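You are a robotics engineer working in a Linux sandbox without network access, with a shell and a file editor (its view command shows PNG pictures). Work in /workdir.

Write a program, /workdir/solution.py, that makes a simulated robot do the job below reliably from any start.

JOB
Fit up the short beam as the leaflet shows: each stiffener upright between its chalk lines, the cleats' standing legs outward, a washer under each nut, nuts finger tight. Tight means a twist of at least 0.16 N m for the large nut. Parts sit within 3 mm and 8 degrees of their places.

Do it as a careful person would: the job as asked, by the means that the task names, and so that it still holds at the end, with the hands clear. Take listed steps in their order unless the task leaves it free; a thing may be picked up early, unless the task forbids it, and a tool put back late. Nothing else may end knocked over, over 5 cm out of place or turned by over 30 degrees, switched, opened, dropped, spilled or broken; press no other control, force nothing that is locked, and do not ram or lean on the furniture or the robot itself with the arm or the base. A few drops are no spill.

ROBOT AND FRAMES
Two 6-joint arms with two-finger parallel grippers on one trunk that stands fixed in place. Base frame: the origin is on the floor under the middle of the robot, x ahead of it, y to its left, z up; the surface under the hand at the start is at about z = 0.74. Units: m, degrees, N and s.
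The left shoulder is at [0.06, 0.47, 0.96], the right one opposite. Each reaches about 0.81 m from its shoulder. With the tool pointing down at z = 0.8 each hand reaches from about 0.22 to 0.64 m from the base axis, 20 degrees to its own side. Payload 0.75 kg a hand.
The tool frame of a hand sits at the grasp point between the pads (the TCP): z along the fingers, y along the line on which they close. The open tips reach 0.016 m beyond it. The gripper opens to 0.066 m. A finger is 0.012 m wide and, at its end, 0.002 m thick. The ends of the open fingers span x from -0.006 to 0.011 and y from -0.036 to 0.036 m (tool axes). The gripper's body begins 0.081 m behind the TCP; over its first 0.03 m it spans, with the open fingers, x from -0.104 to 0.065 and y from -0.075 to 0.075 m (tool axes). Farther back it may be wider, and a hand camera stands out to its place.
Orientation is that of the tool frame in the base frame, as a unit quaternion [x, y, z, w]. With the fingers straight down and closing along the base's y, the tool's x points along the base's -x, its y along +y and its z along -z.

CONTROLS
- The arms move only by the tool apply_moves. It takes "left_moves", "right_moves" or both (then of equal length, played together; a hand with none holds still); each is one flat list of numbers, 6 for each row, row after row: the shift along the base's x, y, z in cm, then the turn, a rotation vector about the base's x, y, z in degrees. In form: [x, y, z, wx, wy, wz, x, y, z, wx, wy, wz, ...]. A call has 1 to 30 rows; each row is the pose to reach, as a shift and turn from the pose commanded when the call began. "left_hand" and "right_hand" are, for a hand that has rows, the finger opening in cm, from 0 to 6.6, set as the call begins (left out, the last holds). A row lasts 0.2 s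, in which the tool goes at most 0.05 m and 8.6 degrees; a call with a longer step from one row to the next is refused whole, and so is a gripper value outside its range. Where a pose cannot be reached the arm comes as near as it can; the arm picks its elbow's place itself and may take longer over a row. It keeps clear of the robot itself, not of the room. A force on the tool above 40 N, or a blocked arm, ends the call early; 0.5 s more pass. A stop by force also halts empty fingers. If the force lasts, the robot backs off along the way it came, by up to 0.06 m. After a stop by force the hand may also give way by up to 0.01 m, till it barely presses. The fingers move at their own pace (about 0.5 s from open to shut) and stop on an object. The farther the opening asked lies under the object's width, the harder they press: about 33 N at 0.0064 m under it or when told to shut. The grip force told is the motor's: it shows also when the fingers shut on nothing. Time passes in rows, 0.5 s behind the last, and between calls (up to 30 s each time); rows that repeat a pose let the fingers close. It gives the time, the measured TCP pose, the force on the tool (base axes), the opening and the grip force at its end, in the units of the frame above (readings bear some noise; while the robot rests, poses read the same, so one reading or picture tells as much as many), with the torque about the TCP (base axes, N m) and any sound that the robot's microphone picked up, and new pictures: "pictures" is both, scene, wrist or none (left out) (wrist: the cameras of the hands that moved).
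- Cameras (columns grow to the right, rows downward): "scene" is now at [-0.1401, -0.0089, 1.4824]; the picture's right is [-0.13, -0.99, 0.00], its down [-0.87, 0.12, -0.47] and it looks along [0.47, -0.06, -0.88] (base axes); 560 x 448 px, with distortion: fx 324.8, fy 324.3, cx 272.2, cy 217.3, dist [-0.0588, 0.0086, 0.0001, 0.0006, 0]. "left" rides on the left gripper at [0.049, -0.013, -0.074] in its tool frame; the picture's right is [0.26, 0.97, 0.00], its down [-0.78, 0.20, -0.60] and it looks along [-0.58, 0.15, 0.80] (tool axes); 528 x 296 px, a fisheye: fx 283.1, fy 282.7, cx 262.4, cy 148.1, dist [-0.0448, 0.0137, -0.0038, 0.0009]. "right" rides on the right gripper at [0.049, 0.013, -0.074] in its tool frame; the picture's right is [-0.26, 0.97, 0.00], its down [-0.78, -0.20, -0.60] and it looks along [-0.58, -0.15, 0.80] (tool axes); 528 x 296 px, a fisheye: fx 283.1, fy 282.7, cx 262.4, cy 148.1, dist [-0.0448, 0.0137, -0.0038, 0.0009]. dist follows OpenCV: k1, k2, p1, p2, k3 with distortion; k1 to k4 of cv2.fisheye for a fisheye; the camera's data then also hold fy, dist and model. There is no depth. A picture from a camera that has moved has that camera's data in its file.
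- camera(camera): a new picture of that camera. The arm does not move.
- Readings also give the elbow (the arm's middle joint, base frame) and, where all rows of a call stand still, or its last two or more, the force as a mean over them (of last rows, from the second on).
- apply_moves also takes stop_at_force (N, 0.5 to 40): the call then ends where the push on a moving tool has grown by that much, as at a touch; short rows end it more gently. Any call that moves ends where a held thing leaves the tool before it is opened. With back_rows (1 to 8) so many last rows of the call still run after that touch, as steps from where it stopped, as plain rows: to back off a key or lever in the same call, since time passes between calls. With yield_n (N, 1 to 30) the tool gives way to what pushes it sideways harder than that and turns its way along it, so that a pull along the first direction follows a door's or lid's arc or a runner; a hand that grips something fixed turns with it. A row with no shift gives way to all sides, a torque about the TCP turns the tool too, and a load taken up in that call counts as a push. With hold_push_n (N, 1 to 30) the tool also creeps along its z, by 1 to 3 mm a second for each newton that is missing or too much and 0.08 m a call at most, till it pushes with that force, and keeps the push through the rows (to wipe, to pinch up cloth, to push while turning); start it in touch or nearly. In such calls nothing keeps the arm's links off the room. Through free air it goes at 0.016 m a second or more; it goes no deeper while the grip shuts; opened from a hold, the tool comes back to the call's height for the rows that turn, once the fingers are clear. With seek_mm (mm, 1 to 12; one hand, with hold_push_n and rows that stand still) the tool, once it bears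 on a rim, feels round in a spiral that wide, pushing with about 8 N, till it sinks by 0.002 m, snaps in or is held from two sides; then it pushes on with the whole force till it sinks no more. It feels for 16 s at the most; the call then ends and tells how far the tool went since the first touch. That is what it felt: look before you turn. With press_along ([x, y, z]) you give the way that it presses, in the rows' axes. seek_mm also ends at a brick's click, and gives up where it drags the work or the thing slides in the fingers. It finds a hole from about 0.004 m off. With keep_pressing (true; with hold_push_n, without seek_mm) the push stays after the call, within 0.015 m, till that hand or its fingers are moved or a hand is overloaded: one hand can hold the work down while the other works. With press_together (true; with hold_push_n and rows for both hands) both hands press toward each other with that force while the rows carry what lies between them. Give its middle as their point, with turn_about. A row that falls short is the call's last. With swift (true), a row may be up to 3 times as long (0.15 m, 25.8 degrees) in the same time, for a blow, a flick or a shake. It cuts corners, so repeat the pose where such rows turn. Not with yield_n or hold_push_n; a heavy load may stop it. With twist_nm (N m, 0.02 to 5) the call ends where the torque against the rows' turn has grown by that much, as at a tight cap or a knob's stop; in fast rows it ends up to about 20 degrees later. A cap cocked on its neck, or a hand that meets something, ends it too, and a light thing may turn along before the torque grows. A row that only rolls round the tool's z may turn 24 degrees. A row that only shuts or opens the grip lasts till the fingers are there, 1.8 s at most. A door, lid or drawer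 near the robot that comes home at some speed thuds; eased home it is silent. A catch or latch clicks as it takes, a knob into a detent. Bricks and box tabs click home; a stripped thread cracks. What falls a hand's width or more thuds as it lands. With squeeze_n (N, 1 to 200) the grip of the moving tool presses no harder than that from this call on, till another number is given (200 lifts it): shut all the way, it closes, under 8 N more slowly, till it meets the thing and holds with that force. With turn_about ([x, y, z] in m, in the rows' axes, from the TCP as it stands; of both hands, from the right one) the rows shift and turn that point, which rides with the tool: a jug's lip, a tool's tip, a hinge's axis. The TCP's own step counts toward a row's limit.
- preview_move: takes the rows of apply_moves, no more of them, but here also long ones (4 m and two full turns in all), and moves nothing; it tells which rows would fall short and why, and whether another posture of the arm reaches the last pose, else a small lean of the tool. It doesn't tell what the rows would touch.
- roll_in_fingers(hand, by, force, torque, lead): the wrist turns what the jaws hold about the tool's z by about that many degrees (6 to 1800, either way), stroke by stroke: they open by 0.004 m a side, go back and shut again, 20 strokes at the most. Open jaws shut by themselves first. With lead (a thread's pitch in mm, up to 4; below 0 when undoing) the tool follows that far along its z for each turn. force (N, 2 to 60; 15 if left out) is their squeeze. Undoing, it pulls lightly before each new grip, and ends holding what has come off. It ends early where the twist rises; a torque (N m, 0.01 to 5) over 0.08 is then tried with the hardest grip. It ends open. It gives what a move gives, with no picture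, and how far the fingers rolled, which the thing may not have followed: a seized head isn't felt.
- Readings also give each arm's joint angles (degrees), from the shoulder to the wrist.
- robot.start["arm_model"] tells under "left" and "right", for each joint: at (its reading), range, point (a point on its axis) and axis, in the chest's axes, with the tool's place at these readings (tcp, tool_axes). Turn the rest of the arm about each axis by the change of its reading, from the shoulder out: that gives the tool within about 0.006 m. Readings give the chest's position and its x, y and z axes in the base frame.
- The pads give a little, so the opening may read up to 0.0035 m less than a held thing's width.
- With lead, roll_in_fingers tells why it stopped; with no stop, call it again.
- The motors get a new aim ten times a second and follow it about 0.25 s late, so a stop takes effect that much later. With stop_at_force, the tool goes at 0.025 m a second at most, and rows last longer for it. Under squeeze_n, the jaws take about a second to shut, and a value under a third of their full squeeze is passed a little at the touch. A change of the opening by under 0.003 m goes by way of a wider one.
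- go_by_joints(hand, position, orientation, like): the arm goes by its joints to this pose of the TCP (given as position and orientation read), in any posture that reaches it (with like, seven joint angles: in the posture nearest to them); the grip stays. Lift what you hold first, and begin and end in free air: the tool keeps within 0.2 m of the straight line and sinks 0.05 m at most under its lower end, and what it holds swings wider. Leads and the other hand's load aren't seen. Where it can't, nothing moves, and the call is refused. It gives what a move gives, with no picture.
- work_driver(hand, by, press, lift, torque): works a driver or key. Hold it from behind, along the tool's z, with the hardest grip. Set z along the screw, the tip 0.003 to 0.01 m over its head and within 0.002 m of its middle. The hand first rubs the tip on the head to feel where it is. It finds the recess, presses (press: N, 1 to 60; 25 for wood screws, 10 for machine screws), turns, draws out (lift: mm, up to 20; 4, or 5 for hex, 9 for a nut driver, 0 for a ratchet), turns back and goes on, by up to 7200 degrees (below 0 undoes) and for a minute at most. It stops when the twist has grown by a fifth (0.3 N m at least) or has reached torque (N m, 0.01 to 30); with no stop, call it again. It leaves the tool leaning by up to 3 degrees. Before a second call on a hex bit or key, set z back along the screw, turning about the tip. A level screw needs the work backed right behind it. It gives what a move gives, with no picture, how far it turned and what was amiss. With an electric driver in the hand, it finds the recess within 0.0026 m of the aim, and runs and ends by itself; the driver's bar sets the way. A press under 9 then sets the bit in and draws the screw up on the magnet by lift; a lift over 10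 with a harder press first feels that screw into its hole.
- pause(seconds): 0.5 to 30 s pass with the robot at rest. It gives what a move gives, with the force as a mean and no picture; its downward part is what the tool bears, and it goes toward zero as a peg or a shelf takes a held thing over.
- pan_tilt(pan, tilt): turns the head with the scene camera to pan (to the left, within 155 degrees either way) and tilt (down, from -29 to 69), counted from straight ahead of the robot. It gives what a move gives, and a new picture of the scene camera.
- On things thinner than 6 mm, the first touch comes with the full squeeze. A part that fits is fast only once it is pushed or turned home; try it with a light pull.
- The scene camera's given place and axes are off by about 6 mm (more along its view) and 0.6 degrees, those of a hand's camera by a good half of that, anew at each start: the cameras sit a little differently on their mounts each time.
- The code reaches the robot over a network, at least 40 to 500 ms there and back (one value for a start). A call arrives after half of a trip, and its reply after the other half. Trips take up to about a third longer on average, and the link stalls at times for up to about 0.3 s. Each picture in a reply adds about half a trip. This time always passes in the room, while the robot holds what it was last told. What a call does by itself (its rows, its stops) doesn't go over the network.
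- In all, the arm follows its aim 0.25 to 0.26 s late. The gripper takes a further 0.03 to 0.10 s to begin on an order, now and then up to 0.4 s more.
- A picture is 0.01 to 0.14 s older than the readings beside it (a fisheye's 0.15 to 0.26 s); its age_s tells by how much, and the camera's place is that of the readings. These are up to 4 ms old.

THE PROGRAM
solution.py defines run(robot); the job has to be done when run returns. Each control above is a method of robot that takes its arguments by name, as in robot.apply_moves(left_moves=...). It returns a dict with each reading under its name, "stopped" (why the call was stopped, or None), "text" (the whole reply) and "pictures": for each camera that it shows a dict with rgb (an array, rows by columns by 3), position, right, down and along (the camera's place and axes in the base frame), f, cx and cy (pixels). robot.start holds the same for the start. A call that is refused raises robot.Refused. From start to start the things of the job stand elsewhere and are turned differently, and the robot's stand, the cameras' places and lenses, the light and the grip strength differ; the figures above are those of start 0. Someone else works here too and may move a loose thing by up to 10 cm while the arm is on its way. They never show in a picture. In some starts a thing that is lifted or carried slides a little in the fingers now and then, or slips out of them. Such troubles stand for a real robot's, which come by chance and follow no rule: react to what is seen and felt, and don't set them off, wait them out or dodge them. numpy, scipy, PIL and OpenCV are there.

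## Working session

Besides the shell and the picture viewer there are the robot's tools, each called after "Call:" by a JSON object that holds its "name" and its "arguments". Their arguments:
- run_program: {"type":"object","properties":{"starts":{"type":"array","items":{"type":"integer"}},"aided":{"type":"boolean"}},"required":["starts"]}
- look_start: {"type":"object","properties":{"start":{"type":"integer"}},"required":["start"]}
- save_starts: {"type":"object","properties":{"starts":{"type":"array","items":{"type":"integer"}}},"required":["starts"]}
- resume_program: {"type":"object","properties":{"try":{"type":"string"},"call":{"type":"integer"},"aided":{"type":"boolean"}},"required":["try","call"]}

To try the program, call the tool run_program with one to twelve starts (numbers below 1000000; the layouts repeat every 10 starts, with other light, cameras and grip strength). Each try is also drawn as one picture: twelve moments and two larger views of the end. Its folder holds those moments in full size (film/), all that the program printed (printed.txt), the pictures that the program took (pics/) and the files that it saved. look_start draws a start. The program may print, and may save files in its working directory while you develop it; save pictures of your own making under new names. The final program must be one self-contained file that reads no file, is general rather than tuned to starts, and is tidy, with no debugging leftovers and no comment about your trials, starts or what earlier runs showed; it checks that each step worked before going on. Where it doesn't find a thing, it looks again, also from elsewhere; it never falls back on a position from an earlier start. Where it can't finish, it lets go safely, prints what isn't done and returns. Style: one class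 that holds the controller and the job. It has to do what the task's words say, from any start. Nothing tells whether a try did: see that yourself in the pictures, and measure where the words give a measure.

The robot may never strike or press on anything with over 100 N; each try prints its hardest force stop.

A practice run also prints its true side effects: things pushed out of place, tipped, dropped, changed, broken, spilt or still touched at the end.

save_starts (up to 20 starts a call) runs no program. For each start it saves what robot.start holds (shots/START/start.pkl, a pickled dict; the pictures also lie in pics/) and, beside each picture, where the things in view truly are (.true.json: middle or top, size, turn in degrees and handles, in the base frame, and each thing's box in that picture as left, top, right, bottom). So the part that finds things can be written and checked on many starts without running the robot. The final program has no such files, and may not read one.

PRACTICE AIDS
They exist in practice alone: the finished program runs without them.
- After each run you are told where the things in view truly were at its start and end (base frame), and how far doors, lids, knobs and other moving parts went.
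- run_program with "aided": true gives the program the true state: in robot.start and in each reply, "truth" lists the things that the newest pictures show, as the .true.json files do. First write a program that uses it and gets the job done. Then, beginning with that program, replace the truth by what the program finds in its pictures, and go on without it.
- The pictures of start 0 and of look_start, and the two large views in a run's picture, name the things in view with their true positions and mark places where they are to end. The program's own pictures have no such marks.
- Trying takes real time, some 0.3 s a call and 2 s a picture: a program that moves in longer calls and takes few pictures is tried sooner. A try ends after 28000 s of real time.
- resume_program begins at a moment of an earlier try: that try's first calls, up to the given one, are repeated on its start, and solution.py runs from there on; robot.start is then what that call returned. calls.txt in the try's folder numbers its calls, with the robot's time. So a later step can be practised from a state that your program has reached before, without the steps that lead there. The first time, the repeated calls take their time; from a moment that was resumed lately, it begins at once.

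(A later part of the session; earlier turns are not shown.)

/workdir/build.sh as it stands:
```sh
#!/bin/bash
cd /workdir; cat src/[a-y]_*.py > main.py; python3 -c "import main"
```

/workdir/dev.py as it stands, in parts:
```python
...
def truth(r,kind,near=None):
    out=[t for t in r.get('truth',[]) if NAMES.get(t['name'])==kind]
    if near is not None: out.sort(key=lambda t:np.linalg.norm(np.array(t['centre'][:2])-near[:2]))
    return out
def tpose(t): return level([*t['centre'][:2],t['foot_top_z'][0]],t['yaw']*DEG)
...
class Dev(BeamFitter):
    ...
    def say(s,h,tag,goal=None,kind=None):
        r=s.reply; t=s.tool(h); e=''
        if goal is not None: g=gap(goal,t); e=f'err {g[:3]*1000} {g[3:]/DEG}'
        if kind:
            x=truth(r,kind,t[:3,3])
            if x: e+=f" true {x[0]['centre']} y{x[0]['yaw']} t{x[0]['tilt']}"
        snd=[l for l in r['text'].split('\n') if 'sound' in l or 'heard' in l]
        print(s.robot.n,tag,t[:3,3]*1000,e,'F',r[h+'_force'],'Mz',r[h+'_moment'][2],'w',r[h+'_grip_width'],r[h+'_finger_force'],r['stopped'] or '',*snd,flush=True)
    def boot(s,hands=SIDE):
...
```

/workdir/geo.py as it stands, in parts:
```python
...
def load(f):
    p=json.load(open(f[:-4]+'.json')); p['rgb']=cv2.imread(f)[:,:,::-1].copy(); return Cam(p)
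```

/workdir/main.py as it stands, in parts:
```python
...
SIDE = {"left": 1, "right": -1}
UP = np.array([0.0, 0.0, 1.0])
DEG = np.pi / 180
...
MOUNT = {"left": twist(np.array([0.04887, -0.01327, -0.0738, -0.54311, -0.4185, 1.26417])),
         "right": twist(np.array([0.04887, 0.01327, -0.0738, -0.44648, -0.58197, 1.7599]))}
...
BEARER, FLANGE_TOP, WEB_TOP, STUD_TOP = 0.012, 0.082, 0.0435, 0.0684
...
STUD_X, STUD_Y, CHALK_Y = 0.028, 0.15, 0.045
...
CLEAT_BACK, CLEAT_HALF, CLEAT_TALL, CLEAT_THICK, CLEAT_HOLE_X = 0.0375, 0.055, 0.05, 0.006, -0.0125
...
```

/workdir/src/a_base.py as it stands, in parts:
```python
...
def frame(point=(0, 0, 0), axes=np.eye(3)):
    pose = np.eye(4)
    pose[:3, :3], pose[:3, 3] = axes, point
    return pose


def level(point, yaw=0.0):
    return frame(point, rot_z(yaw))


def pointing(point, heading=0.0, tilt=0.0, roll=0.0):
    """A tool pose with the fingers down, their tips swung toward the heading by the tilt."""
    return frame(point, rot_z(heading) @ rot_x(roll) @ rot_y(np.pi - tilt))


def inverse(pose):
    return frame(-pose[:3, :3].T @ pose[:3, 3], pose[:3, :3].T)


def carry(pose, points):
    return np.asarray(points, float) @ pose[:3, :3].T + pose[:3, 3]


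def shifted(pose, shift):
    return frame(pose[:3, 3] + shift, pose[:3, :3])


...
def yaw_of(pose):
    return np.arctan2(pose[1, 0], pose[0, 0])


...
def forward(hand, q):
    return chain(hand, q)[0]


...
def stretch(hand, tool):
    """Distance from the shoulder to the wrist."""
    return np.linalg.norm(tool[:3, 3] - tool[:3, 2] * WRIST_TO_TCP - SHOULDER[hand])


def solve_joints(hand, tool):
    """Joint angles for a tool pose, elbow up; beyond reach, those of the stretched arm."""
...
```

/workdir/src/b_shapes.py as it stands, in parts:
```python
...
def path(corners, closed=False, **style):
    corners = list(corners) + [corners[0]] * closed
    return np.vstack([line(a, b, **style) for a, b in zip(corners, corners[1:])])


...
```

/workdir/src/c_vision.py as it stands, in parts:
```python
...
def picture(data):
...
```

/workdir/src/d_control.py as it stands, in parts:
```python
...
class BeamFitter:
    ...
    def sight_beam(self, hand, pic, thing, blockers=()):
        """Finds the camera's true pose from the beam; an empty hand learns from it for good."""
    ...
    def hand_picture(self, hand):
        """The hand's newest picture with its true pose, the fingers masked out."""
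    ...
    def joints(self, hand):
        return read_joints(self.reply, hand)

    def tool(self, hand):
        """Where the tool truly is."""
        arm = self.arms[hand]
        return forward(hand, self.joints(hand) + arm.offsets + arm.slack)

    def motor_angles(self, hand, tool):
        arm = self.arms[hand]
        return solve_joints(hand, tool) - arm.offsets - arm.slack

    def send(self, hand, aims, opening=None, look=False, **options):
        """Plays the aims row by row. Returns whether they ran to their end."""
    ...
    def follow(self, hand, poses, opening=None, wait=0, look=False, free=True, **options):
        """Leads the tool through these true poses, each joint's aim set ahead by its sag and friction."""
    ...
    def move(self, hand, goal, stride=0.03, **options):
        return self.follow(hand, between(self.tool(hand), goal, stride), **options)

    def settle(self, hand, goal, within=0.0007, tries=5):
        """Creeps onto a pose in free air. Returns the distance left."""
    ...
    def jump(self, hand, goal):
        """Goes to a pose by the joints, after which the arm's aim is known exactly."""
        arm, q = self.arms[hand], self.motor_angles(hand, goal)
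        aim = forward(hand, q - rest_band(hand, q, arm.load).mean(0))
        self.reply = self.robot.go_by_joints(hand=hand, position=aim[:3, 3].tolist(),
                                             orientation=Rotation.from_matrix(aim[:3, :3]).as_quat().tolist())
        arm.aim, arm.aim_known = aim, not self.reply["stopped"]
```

View /workdir/v/a.png

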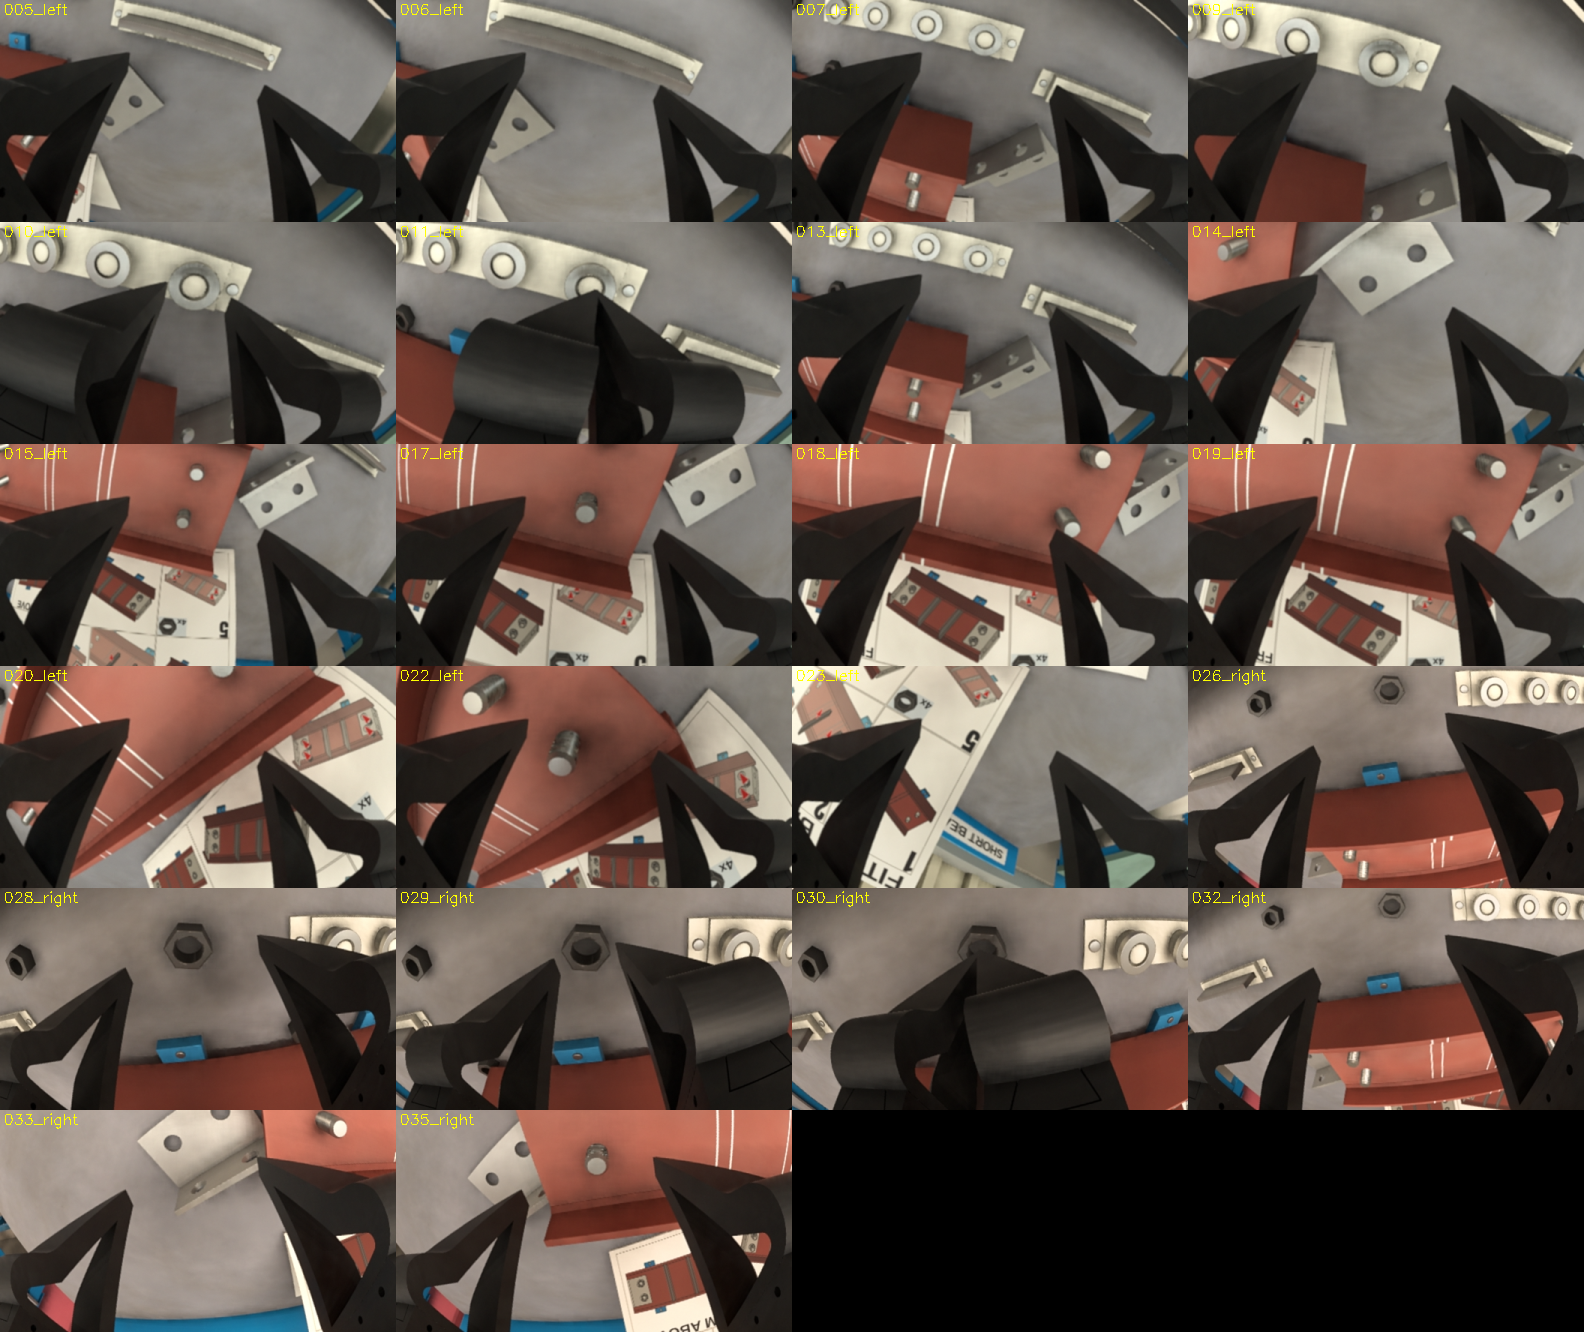

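```bash
cd /workdir && cat >> dev.py <<'EOF'
    def snap(s,h,tag):
        import pickle
        pic=s.hand_picture(h); raw={k:v for k,v in s.reply['pictures'][h].items()}
        with open('snaps.pkl','ab') as f: pickle.dump(dict(tag=tag,hand=h,raw=raw,pose=pic.pose,tool=pic.tool,free=pic.free,truth=s.reply.get('truth'),beam=s.beam,n=s.robot.n,q=s.joints(h),offsets=s.arms[h].offsets.copy(),mount=s.arms[h].mount.copy(),width=s.reply[h+'_grip_width']),f)
        return pic
def snaps(f):
    import pickle
    out=[]; fh=open(f,'rb')
    while True:
        try: d=pickle.load(fh)
        except EOFError: return out
        p=picture(d['raw']); p.pose=d['pose']; p.tool=d['tool']; p.free=d['free']; d['pic']=p; out.append(SimpleNamespace(**d))
EOF
cat > solution.py <<'EOF'
import sys; sys.path.insert(0,'/workdir')
from dev import *
def view(d,h,pt,hd,tl,dist,tag):
    G=pointing(pt,hd*DEG,tl*DEG); cam=MOUNT[h]
    ray=G[:3,:3]@cam[:3,:3]@np.array([0,-0.27,0.96]); G=shifted(G,-G[:3,:3]@cam[:3,3]-ray*dist)
    while G[2,3]<0.83: G=shifted(G,-ray*.005)
    d.move(h,G,look=True); d.snap(h,tag); print(tag,G[:3,3],stretch(h,G).round(3))
def run(robot):
    d=Dev(robot); d.boot(); T0=robot.start
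    h='left'
    for hd,tl in((-90,0),(-90,35),(0,10),(-130,10),(30,-15)): view(d,h,np.array([.3,.295,.76]),hd,tl,.17,'holder')
    for y,hd,tl in((.136,0,10),(.136,-90,35),(.082,-40,-10),(-.026,-60,35),(.05,0,30)): view(d,h,np.array([.27,y,.757]),hd,tl,.15,'rack')
    d.move(h,shifted(d.tool(h),UP*.08))
    for hd,tl in((0,10),(-90,20),(-130,20),(-40,-10)): view(d,h,np.array([.418,.22,.765]),hd,tl,.2,'cleat')
    for h,near,tilt,off in(('left',[.3,.295],0,0),('right',[.3,-.395],30,0)):
        g=SIDE[h]; arm=d.arms[h]
        P=tpose(truth(T0,'stiffener',np.array(near))[0])
        G=pointing(P[:3,3]+[0,0,0.014+0.016],-g*90*DEG,tilt*DEG); G=G@frame([0,0,0]); grip=inverse(P)@G
        d.move(h,shifted(G,UP*.12),opening=.03); d.move(h,shifted(G,UP*.04),look=True); d.snap(h,'plate over')
        d.settle(h,shifted(G,UP*.04)); d.move(h,G,stride=.008,look=True); d.say(h,'down',G,'stiffener'); d.snap(h,'plate down')
        d.send(h,[arm.aim]*4,opening=0,look=True); d.say(h,'shut',G,'stiffener'); d.snap(h,'plate shut')
        arm.load=.34
        for k in(.01,.03,.13): d.move(h,shifted(G,UP*k),stride=.01,look=True,free=False); d.say(h,'up',shifted(G,UP*k),'stiffener'); d.snap(h,'plate up')
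        T=d.beam@level([0,g*CHALK_Y,WEB_TOP],yaw_of(P)+g*90*DEG); Q=T@grip
        for k in(.09,.05):
            d.move(h,shifted(Q,UP*k),look=True); d.say(h,'over',shifted(Q,UP*k),'stiffener'); pic=d.snap(h,'plate beam')
            held=[p@inverse(pic.tool@inverse(grip)) for p in d.shapes['stiffener'].solids]
            f=d.sight_beam(h,pic,d.shapes['beam'],held); print('  slack',arm.slack/DEG*10,f and (round(f.share,2),int(f.size)),'trim',arm.trim.ravel()/DEG*10)
        d.settle(h,shifted(Q,UP*.045)); d.say(h,'above',shifted(Q,UP*.045))
        for k in(.036,.03,.02,.01,.003,-.002,-.005):
            d.move(h,shifted(Q,UP*k),stride=.004,free=False,look=k in(.03,-.005)); d.say(h,'in %g'%k,shifted(Q,UP*k),'stiffener')
        d.snap(h,'plate in')
        d.move(h,Q,free=False); arm.load=0; arm.slack*=0
        d.send(h,[arm.aim]*3,opening=.03,look=True); d.say(h,'open',Q,'stiffener')
        d.move(h,shifted(Q,UP*.08),stride=.01,look=True); d.say(h,'left it',None,'stiffener'); d.snap(h,'plate placed')
        d.move(h,pointing([0.28,0.35*g,1.0]))
    for h,near,tilt,hd in(('left',[.418,.22],0,180),('right',[.492,-.298],15,0)):
        g=SIDE[h]; arm=d.arms[h]
        P=tpose(truth(d.robot.start,'cleat',np.array(near))[0])
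        T=d.beam@level([0,g*(STUD_Y-CLEAT_HOLE_X),WEB_TOP],g*90*DEG)
        Q=pointing(carry(T,[CLEAT_BACK-.003,0,0.036]),hd*DEG,tilt*DEG); grip=inverse(T)@Q; G=P@grip
        print('j',solve_joints(h,G)/DEG,solve_joints(h,Q)/DEG,stretch(h,G),stretch(h,Q))
        d.jump(h,shifted(G,UP*.16)); d.move(h,shifted(G,UP*.04),opening=.03,look=True); d.snap(h,'cleat over')
        d.settle(h,shifted(G,UP*.04)); d.move(h,G,stride=.008,look=True); d.say(h,'down',G,'cleat'); d.snap(h,'cleat down')
        d.send(h,[arm.aim]*4,opening=0,look=True); d.say(h,'shut',G,'cleat'); d.snap(h,'cleat shut')
        arm.load=.6
        for k in(.01,.03,.14): d.move(h,shifted(G,UP*k),stride=.01,look=True,free=False); d.say(h,'up',shifted(G,UP*k),'cleat'); d.snap(h,'cleat up')
        a,b=d.motor_angles(h,d.tool(h)),d.motor_angles(h,shifted(Q,UP*.085))
        d.follow(h,[forward(h,a+(b-a)*t+arm.offsets) for t in np.linspace(0,1,25)[1:]])
        for k in(.08,.04):
            d.move(h,shifted(Q,UP*k),look=True); d.say(h,'over',shifted(Q,UP*k),'cleat'); pic=d.snap(h,'cleat beam')
            held=[p@inverse(pic.tool@inverse(grip)) for p in d.shapes['cleat'].solids]
            f=d.sight_beam(h,pic,d.shapes['beam'],held); print('  slack',arm.slack/DEG*10,f and (round(f.share,2),int(f.size)),'trim',arm.trim.ravel()/DEG*10)
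        d.settle(h,shifted(Q,UP*.035)); d.say(h,'above',shifted(Q,UP*.035))
        for k in(.026,.02,.01,.003,-.002,-.005):
            d.move(h,shifted(Q,UP*k),stride=.004,free=False,look=True); d.say(h,'in %g'%k,shifted(Q,UP*k),'cleat'); d.snap(h,'cleat in')
        d.move(h,Q,free=False); arm.load=0; arm.slack*=0
        d.send(h,[arm.aim]*3,opening=.03,look=True); d.say(h,'open',Q,'cleat')
        d.move(h,shifted(Q,UP*.08),stride=.01,look=True); d.say(h,'left it',None,'cleat'); d.snap(h,'cleat placed')
        d.jump(h,pointing([0.28,0.35*g,1.0]))
EOF
./build.sh
```

```text
(no output)
```

Call:
{"name": "run_program", "arguments": {"starts": [0], "aided": true}}

```text
start 0: the program ran to its end; ended at 328 s after 148 calls; force stops 3, the hardest at 47 N; side effects: none; picture: runs/006_start0/film.png
truly, at the start (base frame, m): stiffener plate middle [0.3, 0.295, 0.762], turned -90.0 degrees; end cleat middle [0.418, 0.22, 0.765], turned -128.0 degrees; stiffener plate middle [0.3, -0.395, 0.762], turned -90.0 degrees; end cleat middle [0.492, -0.298, 0.765], turned 25.0 degrees; thick washer middle [0.27, 0.136, 0.758], turned -90.0 degrees; thick washer middle [0.27, 0.082, 0.758], turned -90.0 degrees; thick washer middle [0.27, 0.028, 0.758], turned -90.0 degrees; thick washer middle [0.27, -0.026, 0.758], turned -90.0 degrees; large nut middle [0.35, -0.04, 0.746], turned -119.0 degrees; large nut middle [0.26, -0.122, 0.746], turned -15.0 degrees; large nut middle [0.374, -0.26, 0.746], turned 1.0 degrees; large nut middle [0.236, -0.258, 0.746], turned 17.0 degrees; beam leaflet middle [0.674, 0.011, 0.873], turned -76.0 degrees
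truly, at the end (base frame, m): stiffener plate middle [0.3, 0.295, 0.762], turned -90.0 degrees; end cleat middle [0.444, 0.112, 0.82], turned 90.0 degrees; stiffener plate middle [0.445, -0.097, 0.814], turned -179.0 degrees; end cleat middle [0.42, -0.298, 0.765], turned -54.0 degrees; thick washer middle [0.27, 0.136, 0.758], turned -90.0 degrees; thick washer middle [0.27, 0.082, 0.758], turned -90.0 degrees; thick washer middle [0.27, 0.028, 0.758], turned -90.0 degrees; thick washer middle [0.27, -0.026, 0.758], turned -90.0 degrees; large nut middle [0.35, -0.04, 0.746], turned -119.0 degrees; large nut middle [0.26, -0.122, 0.746], turned -15.0 degrees; large nut middle [0.374, -0.259, 0.747], turned 0.0 degrees; large nut middle [0.236, -0.258, 0.746], turned 17.0 degrees
 err [ -1.   -1.5 -25.6] [-0.7  1.4 -1.5] true [0.489, -0.299, 0.767] y22.0 t2 F [2.6, 1.4, -4.6] Mz -0.17 w 0.0057 33.2 stopped in row 7 (right hand): the arm was blocked; the commanded pose is now the measured one
130 up [ 516.4 -287.8  782.4] err [  -6.9   -4.3 -133.6] [-1.9  3.8 -2.8] true [0.482, -0.301, 0.768] y22.0 t4 F [2.9, 0.2, -3.2] Mz 0.04 w 0.0057 33.0 stopped in row 7 (right hand): the force on the tool passed its limit at 40 N (the readings are from after the stop); the commanded pose is now the measured one
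132 over [ 466.4 -282.4  783.3] err [  20.9  -35.4 -127.5] [-0.2 13.1 48.9] true [0.434, -0.264, 0.77] y-31.0 t7 F [0.9, -0.9, -6.7] Mz 0.35 w 0.008 33.2 stopped in row 8 (right hand): the force on the tool passed its limit at 40 N (the readings are from after the stop); the commanded pose is now the measured one
  slack [-0.  0.  0. -0. -0.  0.] None trim [ 0.9 -0.8  0.3 -0.6 -0.3  0.3 -0.  -1.  -0.2 -0.4 -1.1 -1.5]
133 over [ 449.8 -274.4  843.6] err [  4.3 -27.4 -27.1] [-1.9  2.5  2.2] true [0.435, -0.252, 0.81] y-62.0 t24 F [14.3, -13.8, -16.9] Mz 0.91 w 0.018 33.1 
  slack [-0.  0.  0. -0. -0.  0.] None trim [-15.   -0.8   0.3  -0.6 -14.  -15.   -0.   15.   11.7   5.7  -1.1  -1.5]
138 above [ 448.  -247.4  869. ] err [ 2.5 -0.4  3.3] [ 0.2 -0.4  0.1] F [3.2, 3.1, -1.0] Mz -0.03 w 0.0 26.0 
139 in 0.026 [ 443.8 -244.7  855.5] err [-1.7  2.3 -1.3] [-0.1  0.2  0.2] true [0.42, -0.298, 0.765] y-54.0 t0 F [0.1, -0.4, 1.3] Mz -0.01 w 0.0 25.2 
140 in 0.02 [ 445.9 -246.5  850.1] err [ 0.3  0.5 -0.7] [-0.2 -0.  -0.1] true [0.42, -0.298, 0.765] y-54.0 t0 F [0.6, 0.0, 2.1] Mz -0.02 w 0.0 25.6 
141 in 0.01 [ 446.9 -247.1  840.3] err [ 1.4 -0.1 -0.4] [-0.2 -0.1 -0.2] true [0.42, -0.298, 0.765] y-54.0 t0 F [0.9, 1.0, 1.4] Mz -0.02 w 0.0 25.9 
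142 in 0.003 [ 445.8 -246.2  832.7] err [ 0.3  0.8 -1. ] [ 0.1  0.1 -0.2] true [0.42, -0.298, 0.765] y-54.0 t0 F [1.2, -0.1, 1.7] Mz 0.01 w 0.0 25.5 
143 in -0.002 [ 446.7 -246.5  828. ] err [ 1.2  0.5 -0.7] [-0.1 -0.  -0.1] true [0.42, -0.298, 0.765] y-54.0 t0 F [-0.1, 0.2, 1.4] Mz -0.03 w 0.0 25.9 
144 in -0.005 [ 445.7 -246.8  823.6] err [ 0.2  0.2 -2.1] [-0.3  0.3  0.4] true [0.42, -0.298, 0.765] y-54.0 t0 F [0.0, -0.5, 1.5] Mz 0.02 w 0.0 26.2 
146 open [ 443.5 -248.2  830. ] err [-2.  -1.2 -0.8] [-0.2  0.7 -0.7] true [0.42, -0.298, 0.765] y-54.0 t0 F [2.3, 0.7, -2.4] Mz 0.02 w 0.0297 0.2 
147 left it [ 435.6 -253.2  893.8]  true [0.42, -0.298, 0.765] y-54.0 t0 F [-0.6, -0.2, -2.5] Mz 0.0 w 0.0297 0.0
```

```bash
cd /workdir; sed -n '11,200p' runs/006_start0/printed.txt | cut -c1-230 | head -105
```

```text
holder [0.3 0.3 0.8] 0.302
holder [0.3 0.4 0.8] 0.239
holder [0.3 0.3 0.8] 0.265
holder [0.3 0.3 0.8] 0.315
holder [0.3 0.3 0.8] 0.339
rack [0.3 0.1 0.8] 0.376
rack [0.3 0.2 0.8] 0.255
rack [0.3 0.1 0.8] 0.486
rack [0.2 0.  0.8] 0.356
rack [0.2 0.  0.8] 0.429
cleat [0.4 0.2 0.9] 0.397
cleat [0.4 0.3 0.9] 0.385
cleat [0.5 0.3 0.9] 0.469
cleat [0.4 0.2 0.9] 0.485
41 down [419.4 275.1 831.4] err [119.4 -19.9  58.4] [-14.8  28.4 -78.2] true [0.3, 0.295, 0.762] y-90.0 t0 F [5.6, -2.8, -1.2] Mz -0.03 w 0.0299 0.1 
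42 shut [418.7 275.7 831.3] err [118.7 -19.3  58.3] [-14.8  28.3 -78.2] true [0.3, 0.295, 0.762] y-90.0 t0 F [5.8, -2.9, -1.3] Mz 0.02 w 0.0001 25.8 
43 up [471.6 275.7 871.1] err [171.6 -19.3  88.1] [ -17.6   35.7 -107.1] true [0.3, 0.295, 0.762] y-90.0 t0 F [-3.9, 1.7, -0.9] Mz 0.01 w 0.0001 26.2 
45 up [451.3 274.1 849. ] err [151.3 -20.9  46. ] [-18.1  33.7 -97.1] true [0.3, 0.295, 0.762] y-90.0 t0 F [7.4, -4.5, -0.4] Mz 0.0 w 0.0001 26.3 
47 up [470.9 272.7 871.5] err [170.9 -22.3 -31.5] [ -18.4   35.3 -107.2] true [0.3, 0.295, 0.762] y-90.0 t0 F [-7.2, 4.1, -0.6] Mz -0.02 w 0.0001 25.2 
49 over [470.8 270.9 872.2] err [ 27.  275.8 -42.5] [ 45.2 -14.2 152.1] true [0.3, 0.295, 0.762] y-90.0 t0 F [-7.4, 4.8, 0.0] Mz -0.01 w 0.0001 25.8 
  slack [-0.1  0.8  1.2  4.1  1.7  1.8] (np.float64(0.96), 80) trim [-15.    9.3 -15.  -15.   12.4  15.   15.   -9.3  15.   15.   15.   15. ]
51 over [475.5 260.5 797.5] err [ 31.7 265.5 -77.3] [ 49.4 -16.7 150.8] true [0.3, 0.295, 0.762] y-90.0 t0 F [5.8, -2.0, 0.2] Mz 0.05 w 0.0001 25.7 
  slack [-0.1  0.8  1.2  4.1  1.7  1.8] None trim [-15.    6.7 -15.  -15.   12.4  15.   15.   -0.9  15.   15.   15.   15. ]
56 above [425.8   2.2 855.6] err [-18.    7.2 -14.2] [-1.5  0.9 -1.8] F [1.2, -1.5, 1.2] Mz 0.01 w 0.0001 0.0 
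57 in 0.036 [435.5   3.3 870.5] err [-8.3  8.3  9.8] [-3.2 -0.3 -1.3] true [0.3, 0.295, 0.762] y-90.0 t0 F [0.3, -0.6, -2.0] Mz -0.01 w 0.0001 0.0 
58 in 0.03 [429.6  -0.5 847.7] err [-14.2   4.5  -7. ] [-1.9  0.6 -2.2] true [0.3, 0.295, 0.762] y-90.0 t0 F [2.3, -1.8, 1.8] Mz 0.01 w 0.0001 0.0 
59 in 0.02 [436.9   3.9 836.7] err [-6.9  8.9 -8. ] [-1.5  0.7 -1.3] true [0.3, 0.295, 0.762] y-90.0 t0 F [-5.2, 7.3, -0.5] Mz 0.0 w 0.0001 0.0 
60 in 0.01 [431.7  -2.7 830.4] err [-12.1   2.3  -4.4] [-2.   0.7 -2.4] true [0.3, 0.295, 0.762] y-90.0 t0 F [-2.6, 3.1, 0.3] Mz -0.04 w 0.0001 0.0 
61 in 0.003 [437.4   1.  820.8] err [-6.4  6.  -6.9] [-1.9  0.6 -1.5] true [0.3, 0.295, 0.762] y-90.0 t0 F [-2.4, 3.9, 1.0] Mz -0.03 w 0.0001 0.0 
62 in -0.002 [434.   -5.8 834. ] err [-9.8 -0.8 11.2] [-3.  -0.5 -2.2] true [0.3, 0.295, 0.762] y-90.0 t0 F [7.8, -9.0, -1.3] Mz -0.01 w 0.0001 0.1 
63 in -0.005 [438.3   0.1 815.6] err [-5.5  5.1 -4.1] [-1.9  0.3 -1.5] true [0.3, 0.295, 0.762] y-90.0 t0 F [-1.8, 3.6, 0.3] Mz 0.0 w 0.0001 0.0 
65 open [431.5  -5.1 815.6] err [-12.3  -0.1  -9.1] [-2.2  0.8 -1.8] true [0.3, 0.295, 0.762] y-90.0 t0 F [0.8, -0.9, 1.6] Mz 0.0 w 0.0302 0.0 
66 left it [428.9  11.2 895.8]  true [0.3, 0.295, 0.762] y-90.0 t0 F [6.7, -8.6, -0.3] Mz 0.03 w 0.0302 0.0 
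70 down [ 301.  -396.1  772.4] err [ 1.  -1.1 -0.6] [ 0.1 -0.4  0. ] true [0.3, -0.395, 0.762] y-90.0 t0 F [-2.4, 0.2, 1.7] Mz 0.06 w 0.0297 0.0 
71 shut [ 302.3 -396.2  772.2] err [ 2.3 -1.2 -0.8] [ 0.1 -0.6 -0.1] true [0.299, -0.395, 0.762] y-90.0 t0 F [-2.8, -0.5, 7.1] Mz 0.07 w 0.0075 33.6 
72 up [ 300.3 -394.8  783.4] err [0.3 0.2 0.4] [ 0.2 -0.2  0.2] true [0.297, -0.393, 0.773] y-90.0 t0 F [2.7, -0.4, -7.4] Mz -0.05 w 0.0075 33.2 
73 up [ 301.4 -395.   803.7] err [1.4 0.  0.7] [0.1 0.  0.1] true [0.299, -0.394, 0.793] y-90.0 t0 F [0.2, -0.1, -5.7] Mz -0.05 w 0.0075 33.1 
74 up [ 301.1 -395.5  904.9] err [ 1.1 -0.5  1.9] [-0.3 -0.5 -0.1] true [0.298, -0.393, 0.894] y-90.0 t1 F [1.0, 0.9, -6.4] Mz -0.03 w 0.0075 33.0 
75 over [446.  -92.8 923.6] err [1.5 2.2 8.8] [ 0.9 -0.8 -0.2] true [0.446, -0.093, 0.912] y-180.0 t1 F [-2.4, -4.4, -3.8] Mz 0.0 w 0.0075 33.2 
  slack [-0.3  0.2  0.3  0.4 -1.2 -0.5] (np.float64(0.99), 248) trim [-0.3 -2.   0.4  2.3 -1.2 -3.8 -1.1 -1.  -1.9  0.9 -0.7 -5.6]
76 over [445.  -93.5 877.5] err [0.6 1.5 2.7] [ 0.3 -0.2 -0.3] true [0.445, -0.094, 0.867] y-180.0 t1 F [0.6, 0.8, -0.9] Mz -0.05 w 0.0075 33.1 
  slack [-0.7  0.3  0.  -0.1 -1.4  0.2] (np.float64(0.98), 180) trim [-0.3 -2.4 -2.4  2.3 -1.2 -2.8 -0.6 -1.  -1.9  1.1  1.2 -4.6]
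78 above [444.1 -95.3 869.2] err [-0.4 -0.3 -0.5] [ 0.2 -0.   0.1] F [0.3, 1.7, -1.4] Mz -0.06 w 0.0075 32.6 
79 in 0.036 [443.5 -94.8 859.3] err [-0.9  0.2 -1.4] [-0.   0.4 -0.1] true [0.443, -0.096, 0.848] y-180.0 t0 F [-0.3, -0.4, -2.2] Mz -0.09 w 0.0075 32.9 
80 in 0.03 [444.2 -93.6 855.1] err [-0.2  1.4  0.4] [ 0.2  0.2 -0. ] true [0.444, -0.094, 0.844] y-180.0 t0 F [0.0, 0.5, -1.8] Mz -0.07 w 0.0075 33.0 
81 in 0.02 [445.2 -94.2 845.9] err [0.8 0.8 1.2] [ 0.1 -0.2 -0.1] true [0.445, -0.095, 0.835] y-180.0 t0 F [1.1, 0.7, -1.2] Mz -0.09 w 0.0075 32.9 
82 in 0.01 [445.5 -93.4 835.5] err [1.  1.6 0.8] [ 0.2 -0.1  0. ] true [0.445, -0.094, 0.825] y-180.0 t0 F [0.3, 1.6, -1.8] Mz -0.07 w 0.0075 33.1 
83 in 0.003 [445.2 -93.9 829. ] err [0.8 1.1 1.3] [ 0.1 -0.2  0.1] true [0.445, -0.095, 0.818] y-180.0 t0 F [1.0, 1.6, -1.1] Mz -0.05 w 0.0075 32.9 
84 in -0.002 [445.7 -93.2 825.3] err [1.2 1.8 2.6] [ 0.1 -0.3  0.2] true [0.445, -0.094, 0.815] y-180.0 t0 F [1.1, -0.5, 1.4] Mz -0.05 w 0.0075 33.2 
85 in -0.005 [445.9 -93.2 825.1] err [1.5 1.7 5.3] [ 0.2 -0.4  0.2] true [0.446, -0.094, 0.814] y-180.0 t0 F [-4.1, -0.7, 8.0] Mz -0.04 w 0.0075 33.0 
87 open [445.2 -94.2 834.4] err [0.8 0.8 9.7] [ 0.3 -0.5 -0.1] true [0.445, -0.097, 0.814] y-179.0 t0 F [2.1, 2.4, -1.7] Mz -0.01 w 0.0299 0.0 
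88 left it [443.8 -96.2 903.8]  true [0.445, -0.097, 0.814] y-179.0 t0 F [0.3, 0.3, -3.1] Mz 0.05 w 0.0299 0.1 
j [-39.5  33.3   9.1   0.   47.6  -1.1] [-40.2  37.7 -11.9  -0.   64.2 139.8] 0.43646480290781053 0.5057390606470313
97 down [397.1 192.7 775.8] err [ 0.4 -0.1 -0.2] [-0.1 -0.1  0.2] true [0.418, 0.22, 0.765] y-128.0 t0 F [0.7, -1.3, 2.2] Mz 0.05 w 0.0302 0.0 
98 shut [396.8 192.7 775.1] err [ 0.1 -0.1 -0.9] [-0.  -0.1 -0. ] true [0.418, 0.22, 0.765] y-128.0 t0 F [-3.0, 2.1, 5.8] Mz 0.13 w 0.0056 33.1 
99 up [402.6 187.3 794.3] err [ 5.9 -5.5  8.3] [-0.9 -1.   0.1] true [0.425, 0.215, 0.784] y-129.0 t1 F [0.2, 0.1, -9.7] Mz -0.02 w 0.0056 32.8 
100 up [400.1 190.9 811.7] err [ 3.3 -1.9  5.7] [-0.4 -0.9 -0.1] true [0.422, 0.218, 0.801] y-129.0 t1 F [4.1, -3.3, -8.4] Mz 0.01 w 0.0056 33.0 
101 up [402.1 189.5 925.3] err [ 5.4 -3.3  9.3] [-1.4 -1.1 -0. ] true [0.425, 0.217, 0.915] y-129.0 t2 F [0.8, -0.7, -9.3] Mz 0.02 w 0.0056 32.9 
103 over [444.9 144.9 914.9] err [ 2.2 -2.1  4.1] [-0.5 -0.7  0. ] true [0.444, 0.112, 0.904] y90.0 t1 F [0.7, -0.7, -4.4] Mz -0.01 w 0.0056 33.0 
  slack [ 0.3  0.9  1.4 -0.1  0.7  1.1] (np.float64(0.82), 175) trim [-0.5 -6.7 -3.3  2.4 -0.3 -1.3 -1.4 -0.5 -3.8  1.3 -0.3  2.8]
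104 over [442.5 146.9 871.9] err [-0.3 -0.1  1.2] [-0.3 -0.2  0. ] true [0.442, 0.112, 0.863] y90.0 t1 F [0.9, -0.2, -3.8] Mz 0.0 w 0.0056 33.6 
  slack [-0.4  0.9  1.6  0.8  0.5  1.1] (np.float64(0.88), 145) trim [-0.4 -9.2 -0.6  2.3 -0.3 -1.3 -1.4 -0.5 -3.8  0.6 -2.9  2.8]
109 above [443.3 147.1 864.6] err [ 0.5  0.1 -1.1] [ 0.1 -0.1  0.2] F [-2.1, 1.6, -5.5] Mz -0.01 w 0.0056 33.3 
110 in 0.026 [443.5 146.6 858.1] err [ 0.8 -0.4  1.4] [-0.  -0.2 -0. ] true [0.443, 0.112, 0.849] y90.0 t1 F [-0.1, 0.2, -3.6] Mz 0.0 w 0.0056 32.7 
111 in 0.02 [443.7 146.5 851.8] err [ 1.  -0.5  1.1] [-0.1 -0.3 -0.1] true [0.443, 0.112, 0.843] y90.0 t1 F [1.1, -1.6, -2.0] Mz 0.06 w 0.0056 32.5 
112 in 0.01 [443.8 146.1 842.3] err [ 1.1 -0.9  1.6] [-0.  -0.2  0. ] true [0.444, 0.112, 0.834] y90.0 t1 F [1.4, -0.1, -3.1] Mz 0.02 w 0.0056 34.0 
113 in 0.003 [444.  146.4 835.6] err [ 1.3 -0.6  1.8] [-0.2 -0.   0. ] true [0.444, 0.112, 0.827] y90.0 t0 F [1.3, -0.7, -3.3] Mz 0.05 w 0.0056 33.1 
114 in -0.002 [444.  146.  830.2] err [ 1.3 -1.   1.5] [-0.  -0.   0.1] true [0.444, 0.112, 0.821] y90.0 t0 F [1.4, -1.4, -3.9] Mz 0.04 w 0.0056 33.7 
115 in -0.005 [444.1 145.8 829.2] err [ 1.4 -1.2  3.5] [-0.1 -0.2  0.2] true [0.444, 0.112, 0.821] y90.0 t0 F [1.1, 0.4, 0.7] Mz 0.02 w 0.0056 32.7 
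117 open [445.8 144.7 842.8] err [ 3.  -2.3 12. ] [-1.1 -0.8  0.4] true [0.444, 0.112, 0.82] y90.0 t0 F [2.3, -1.4, -2.4] Mz 0.02 w 0.0297 0.1 
118 left it [440.  148.2 902.7]  true [0.444, 0.112, 0.82] y90.0 t0 F [-0.2, -0.3, -2.7] Mz 0.02 w 0.0297 0.0 
j [  16.1   44.5  -11.5   17.1   60.4 -107.5] [ 33.7  22.5  17.  -13.3  38.7  43.3] 0.5045427126419654 0.4064759429081239
126 down [ 523.2 -283.7  776.1] err [-0.1 -0.3  0.1] [0.  0.1 0. ] true [0.492, -0.298, 0.765] y25.0 t0 F [1.1, -0.2, 0.7] Mz 0.04 w 0.0299 0.0 
127 shut [ 523.1 -283.5  775.7] err [-0.2 -0.1 -0.3] [ 0.1 -0.   0.2] true [0.491, -0.299, 0.765] y25.0 t0 F [-0.4, -1.2, 5.6] Mz 0.02 w 0.0057 33.1 
128 up [ 523.7 -284.1  778.1] err [ 0.4 -0.7 -7.9] [-0.5  0.2  0.2] true [0.491, -0.299, 0.767] y24.0 t2 F [3.0, 2.4, -30.0] Mz -0.15 w 0.0057 33.0 
129 up [ 522.3 -284.9  780.4] err [ -1.   -1.5 -25.6] [-0.7  1.4 -1.5] true [0.489, -0.299, 0.767] y22.0 t2 F [2.6, 1.4, -4.6] Mz -0.17 w 0.0057 33.2 stopped in row 7 (right hand): the arm was blocked; the commanded pose is now th
130 up [ 516.4 -287.8  782.4] err [  -6.9   -4.3 -133.6] [-1.9  3.8 -2.8] true [0.482, -0.301, 0.768] y22.0 t4 F [2.9, 0.2, -3.2] Mz 0.04 w 0.0057 33.0 stopped in row 7 (right hand): the force on the tool passed its limit at 40 N 
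132 over [ 466.4 -282.4  783.3] err [  20.9  -35.4 -127.5] [-0.2 13.1 48.9] true [0.434, -0.264, 0.77] y-31.0 t7 F [0.9, -0.9, -6.7] Mz 0.35 w 0.008 33.2 stopped in row 8 (right hand): the force on the tool passed its limit at 40 
  slack [-0.  0.  0. -0. -0.  0.] None trim [ 0.9 -0.8  0.3 -0.6 -0.3  0.3 -0.  -1.  -0.2 -0.4 -1.1 -1.5]
133 over [ 449.8 -274.4  843.6] err [  4.3 -27.4 -27.1] [-1.9  2.5  2.2] true [0.435, -0.252, 0.81] y-62.0 t24 F [14.3, -13.8, -16.9] Mz 0.91 w 0.018 33.1 
  slack [-0.  0.  0. -0. -0.  0.] None trim [-15.   -0.8   0.3  -0.6 -14.  -15.   -0.   15.   11.7   5.7  -1.1  -1.5]
138 above [ 448.  -247.4  869. ] err [ 2.5 -0.4  3.3] [ 0.2 -0.4  0.1] F [3.2, 3.1, -1.0] Mz -0.03 w 0.0 26.0 
139 in 0.026 [ 443.8 -244.7  855.5] err [-1.7  2.3 -1.3] [-0.1  0.2  0.2] true [0.42, -0.298, 0.765] y-54.0 t0 F [0.1, -0.4, 1.3] Mz -0.01 w 0.0 25.2 
140 in 0.02 [ 445.9 -246.5  850.1] err [ 0.3  0.5 -0.7] [-0.2 -0.  -0.1] true [0.42, -0.298, 0.765] y-54.0 t0 F [0.6, 0.0, 2.1] Mz -0.02 w 0.0 25.6 
141 in 0.01 [ 446.9 -247.1  840.3] err [ 1.4 -0.1 -0.4] [-0.2 -0.1 -0.2] true [0.42, -0.298, 0.765] y-54.0 t0 F [0.9, 1.0, 1.4] Mz -0.02 w 0.0 25.9 
142 in 0.003 [ 445.8 -246.2  832.7] err [ 0.3  0.8 -1. ] [ 0.1  0.1 -0.2] true [0.42, -0.298, 0.765] y-54.0 t0 F [1.2, -0.1, 1.7] Mz 0.01 w 0.0 25.5 
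143 in -0.002 [ 446.7 -246.5  828. ] err [ 1.2  0.5 -0.7] [-0.1 -0.  -0.1] true [0.42, -0.298, 0.765] y-54.0 t0 F [-0.1, 0.2, 1.4] Mz -0.03 w 0.0 25.9 
144 in -0.005 [ 445.7 -246.8  823.6] err [ 0.2  0.2 -2.1] [-0.3  0.3  0.4] true [0.42, -0.298, 0.765] y-54.0 t0 F [0.0, -0.5, 1.5] Mz 0.02 w 0.0 26.2 
146 open [ 443.5 -248.2  830. ] err [-2.  -1.2 -0.8] [-0.2  0.7 -0.7] true [0.42, -0.298, 0.765] y-54.0 t0 F [2.3, 0.7, -2.4] Mz 0.02 w 0.0297 0.2 
147 left it [ 435.6 -253.2  893.8]  true [0.42, -0.298, 0.765] y-54.0 t0 F [-0.6, -0.2, -2.5] Mz 0.0 w 0.0297 0.0 
```

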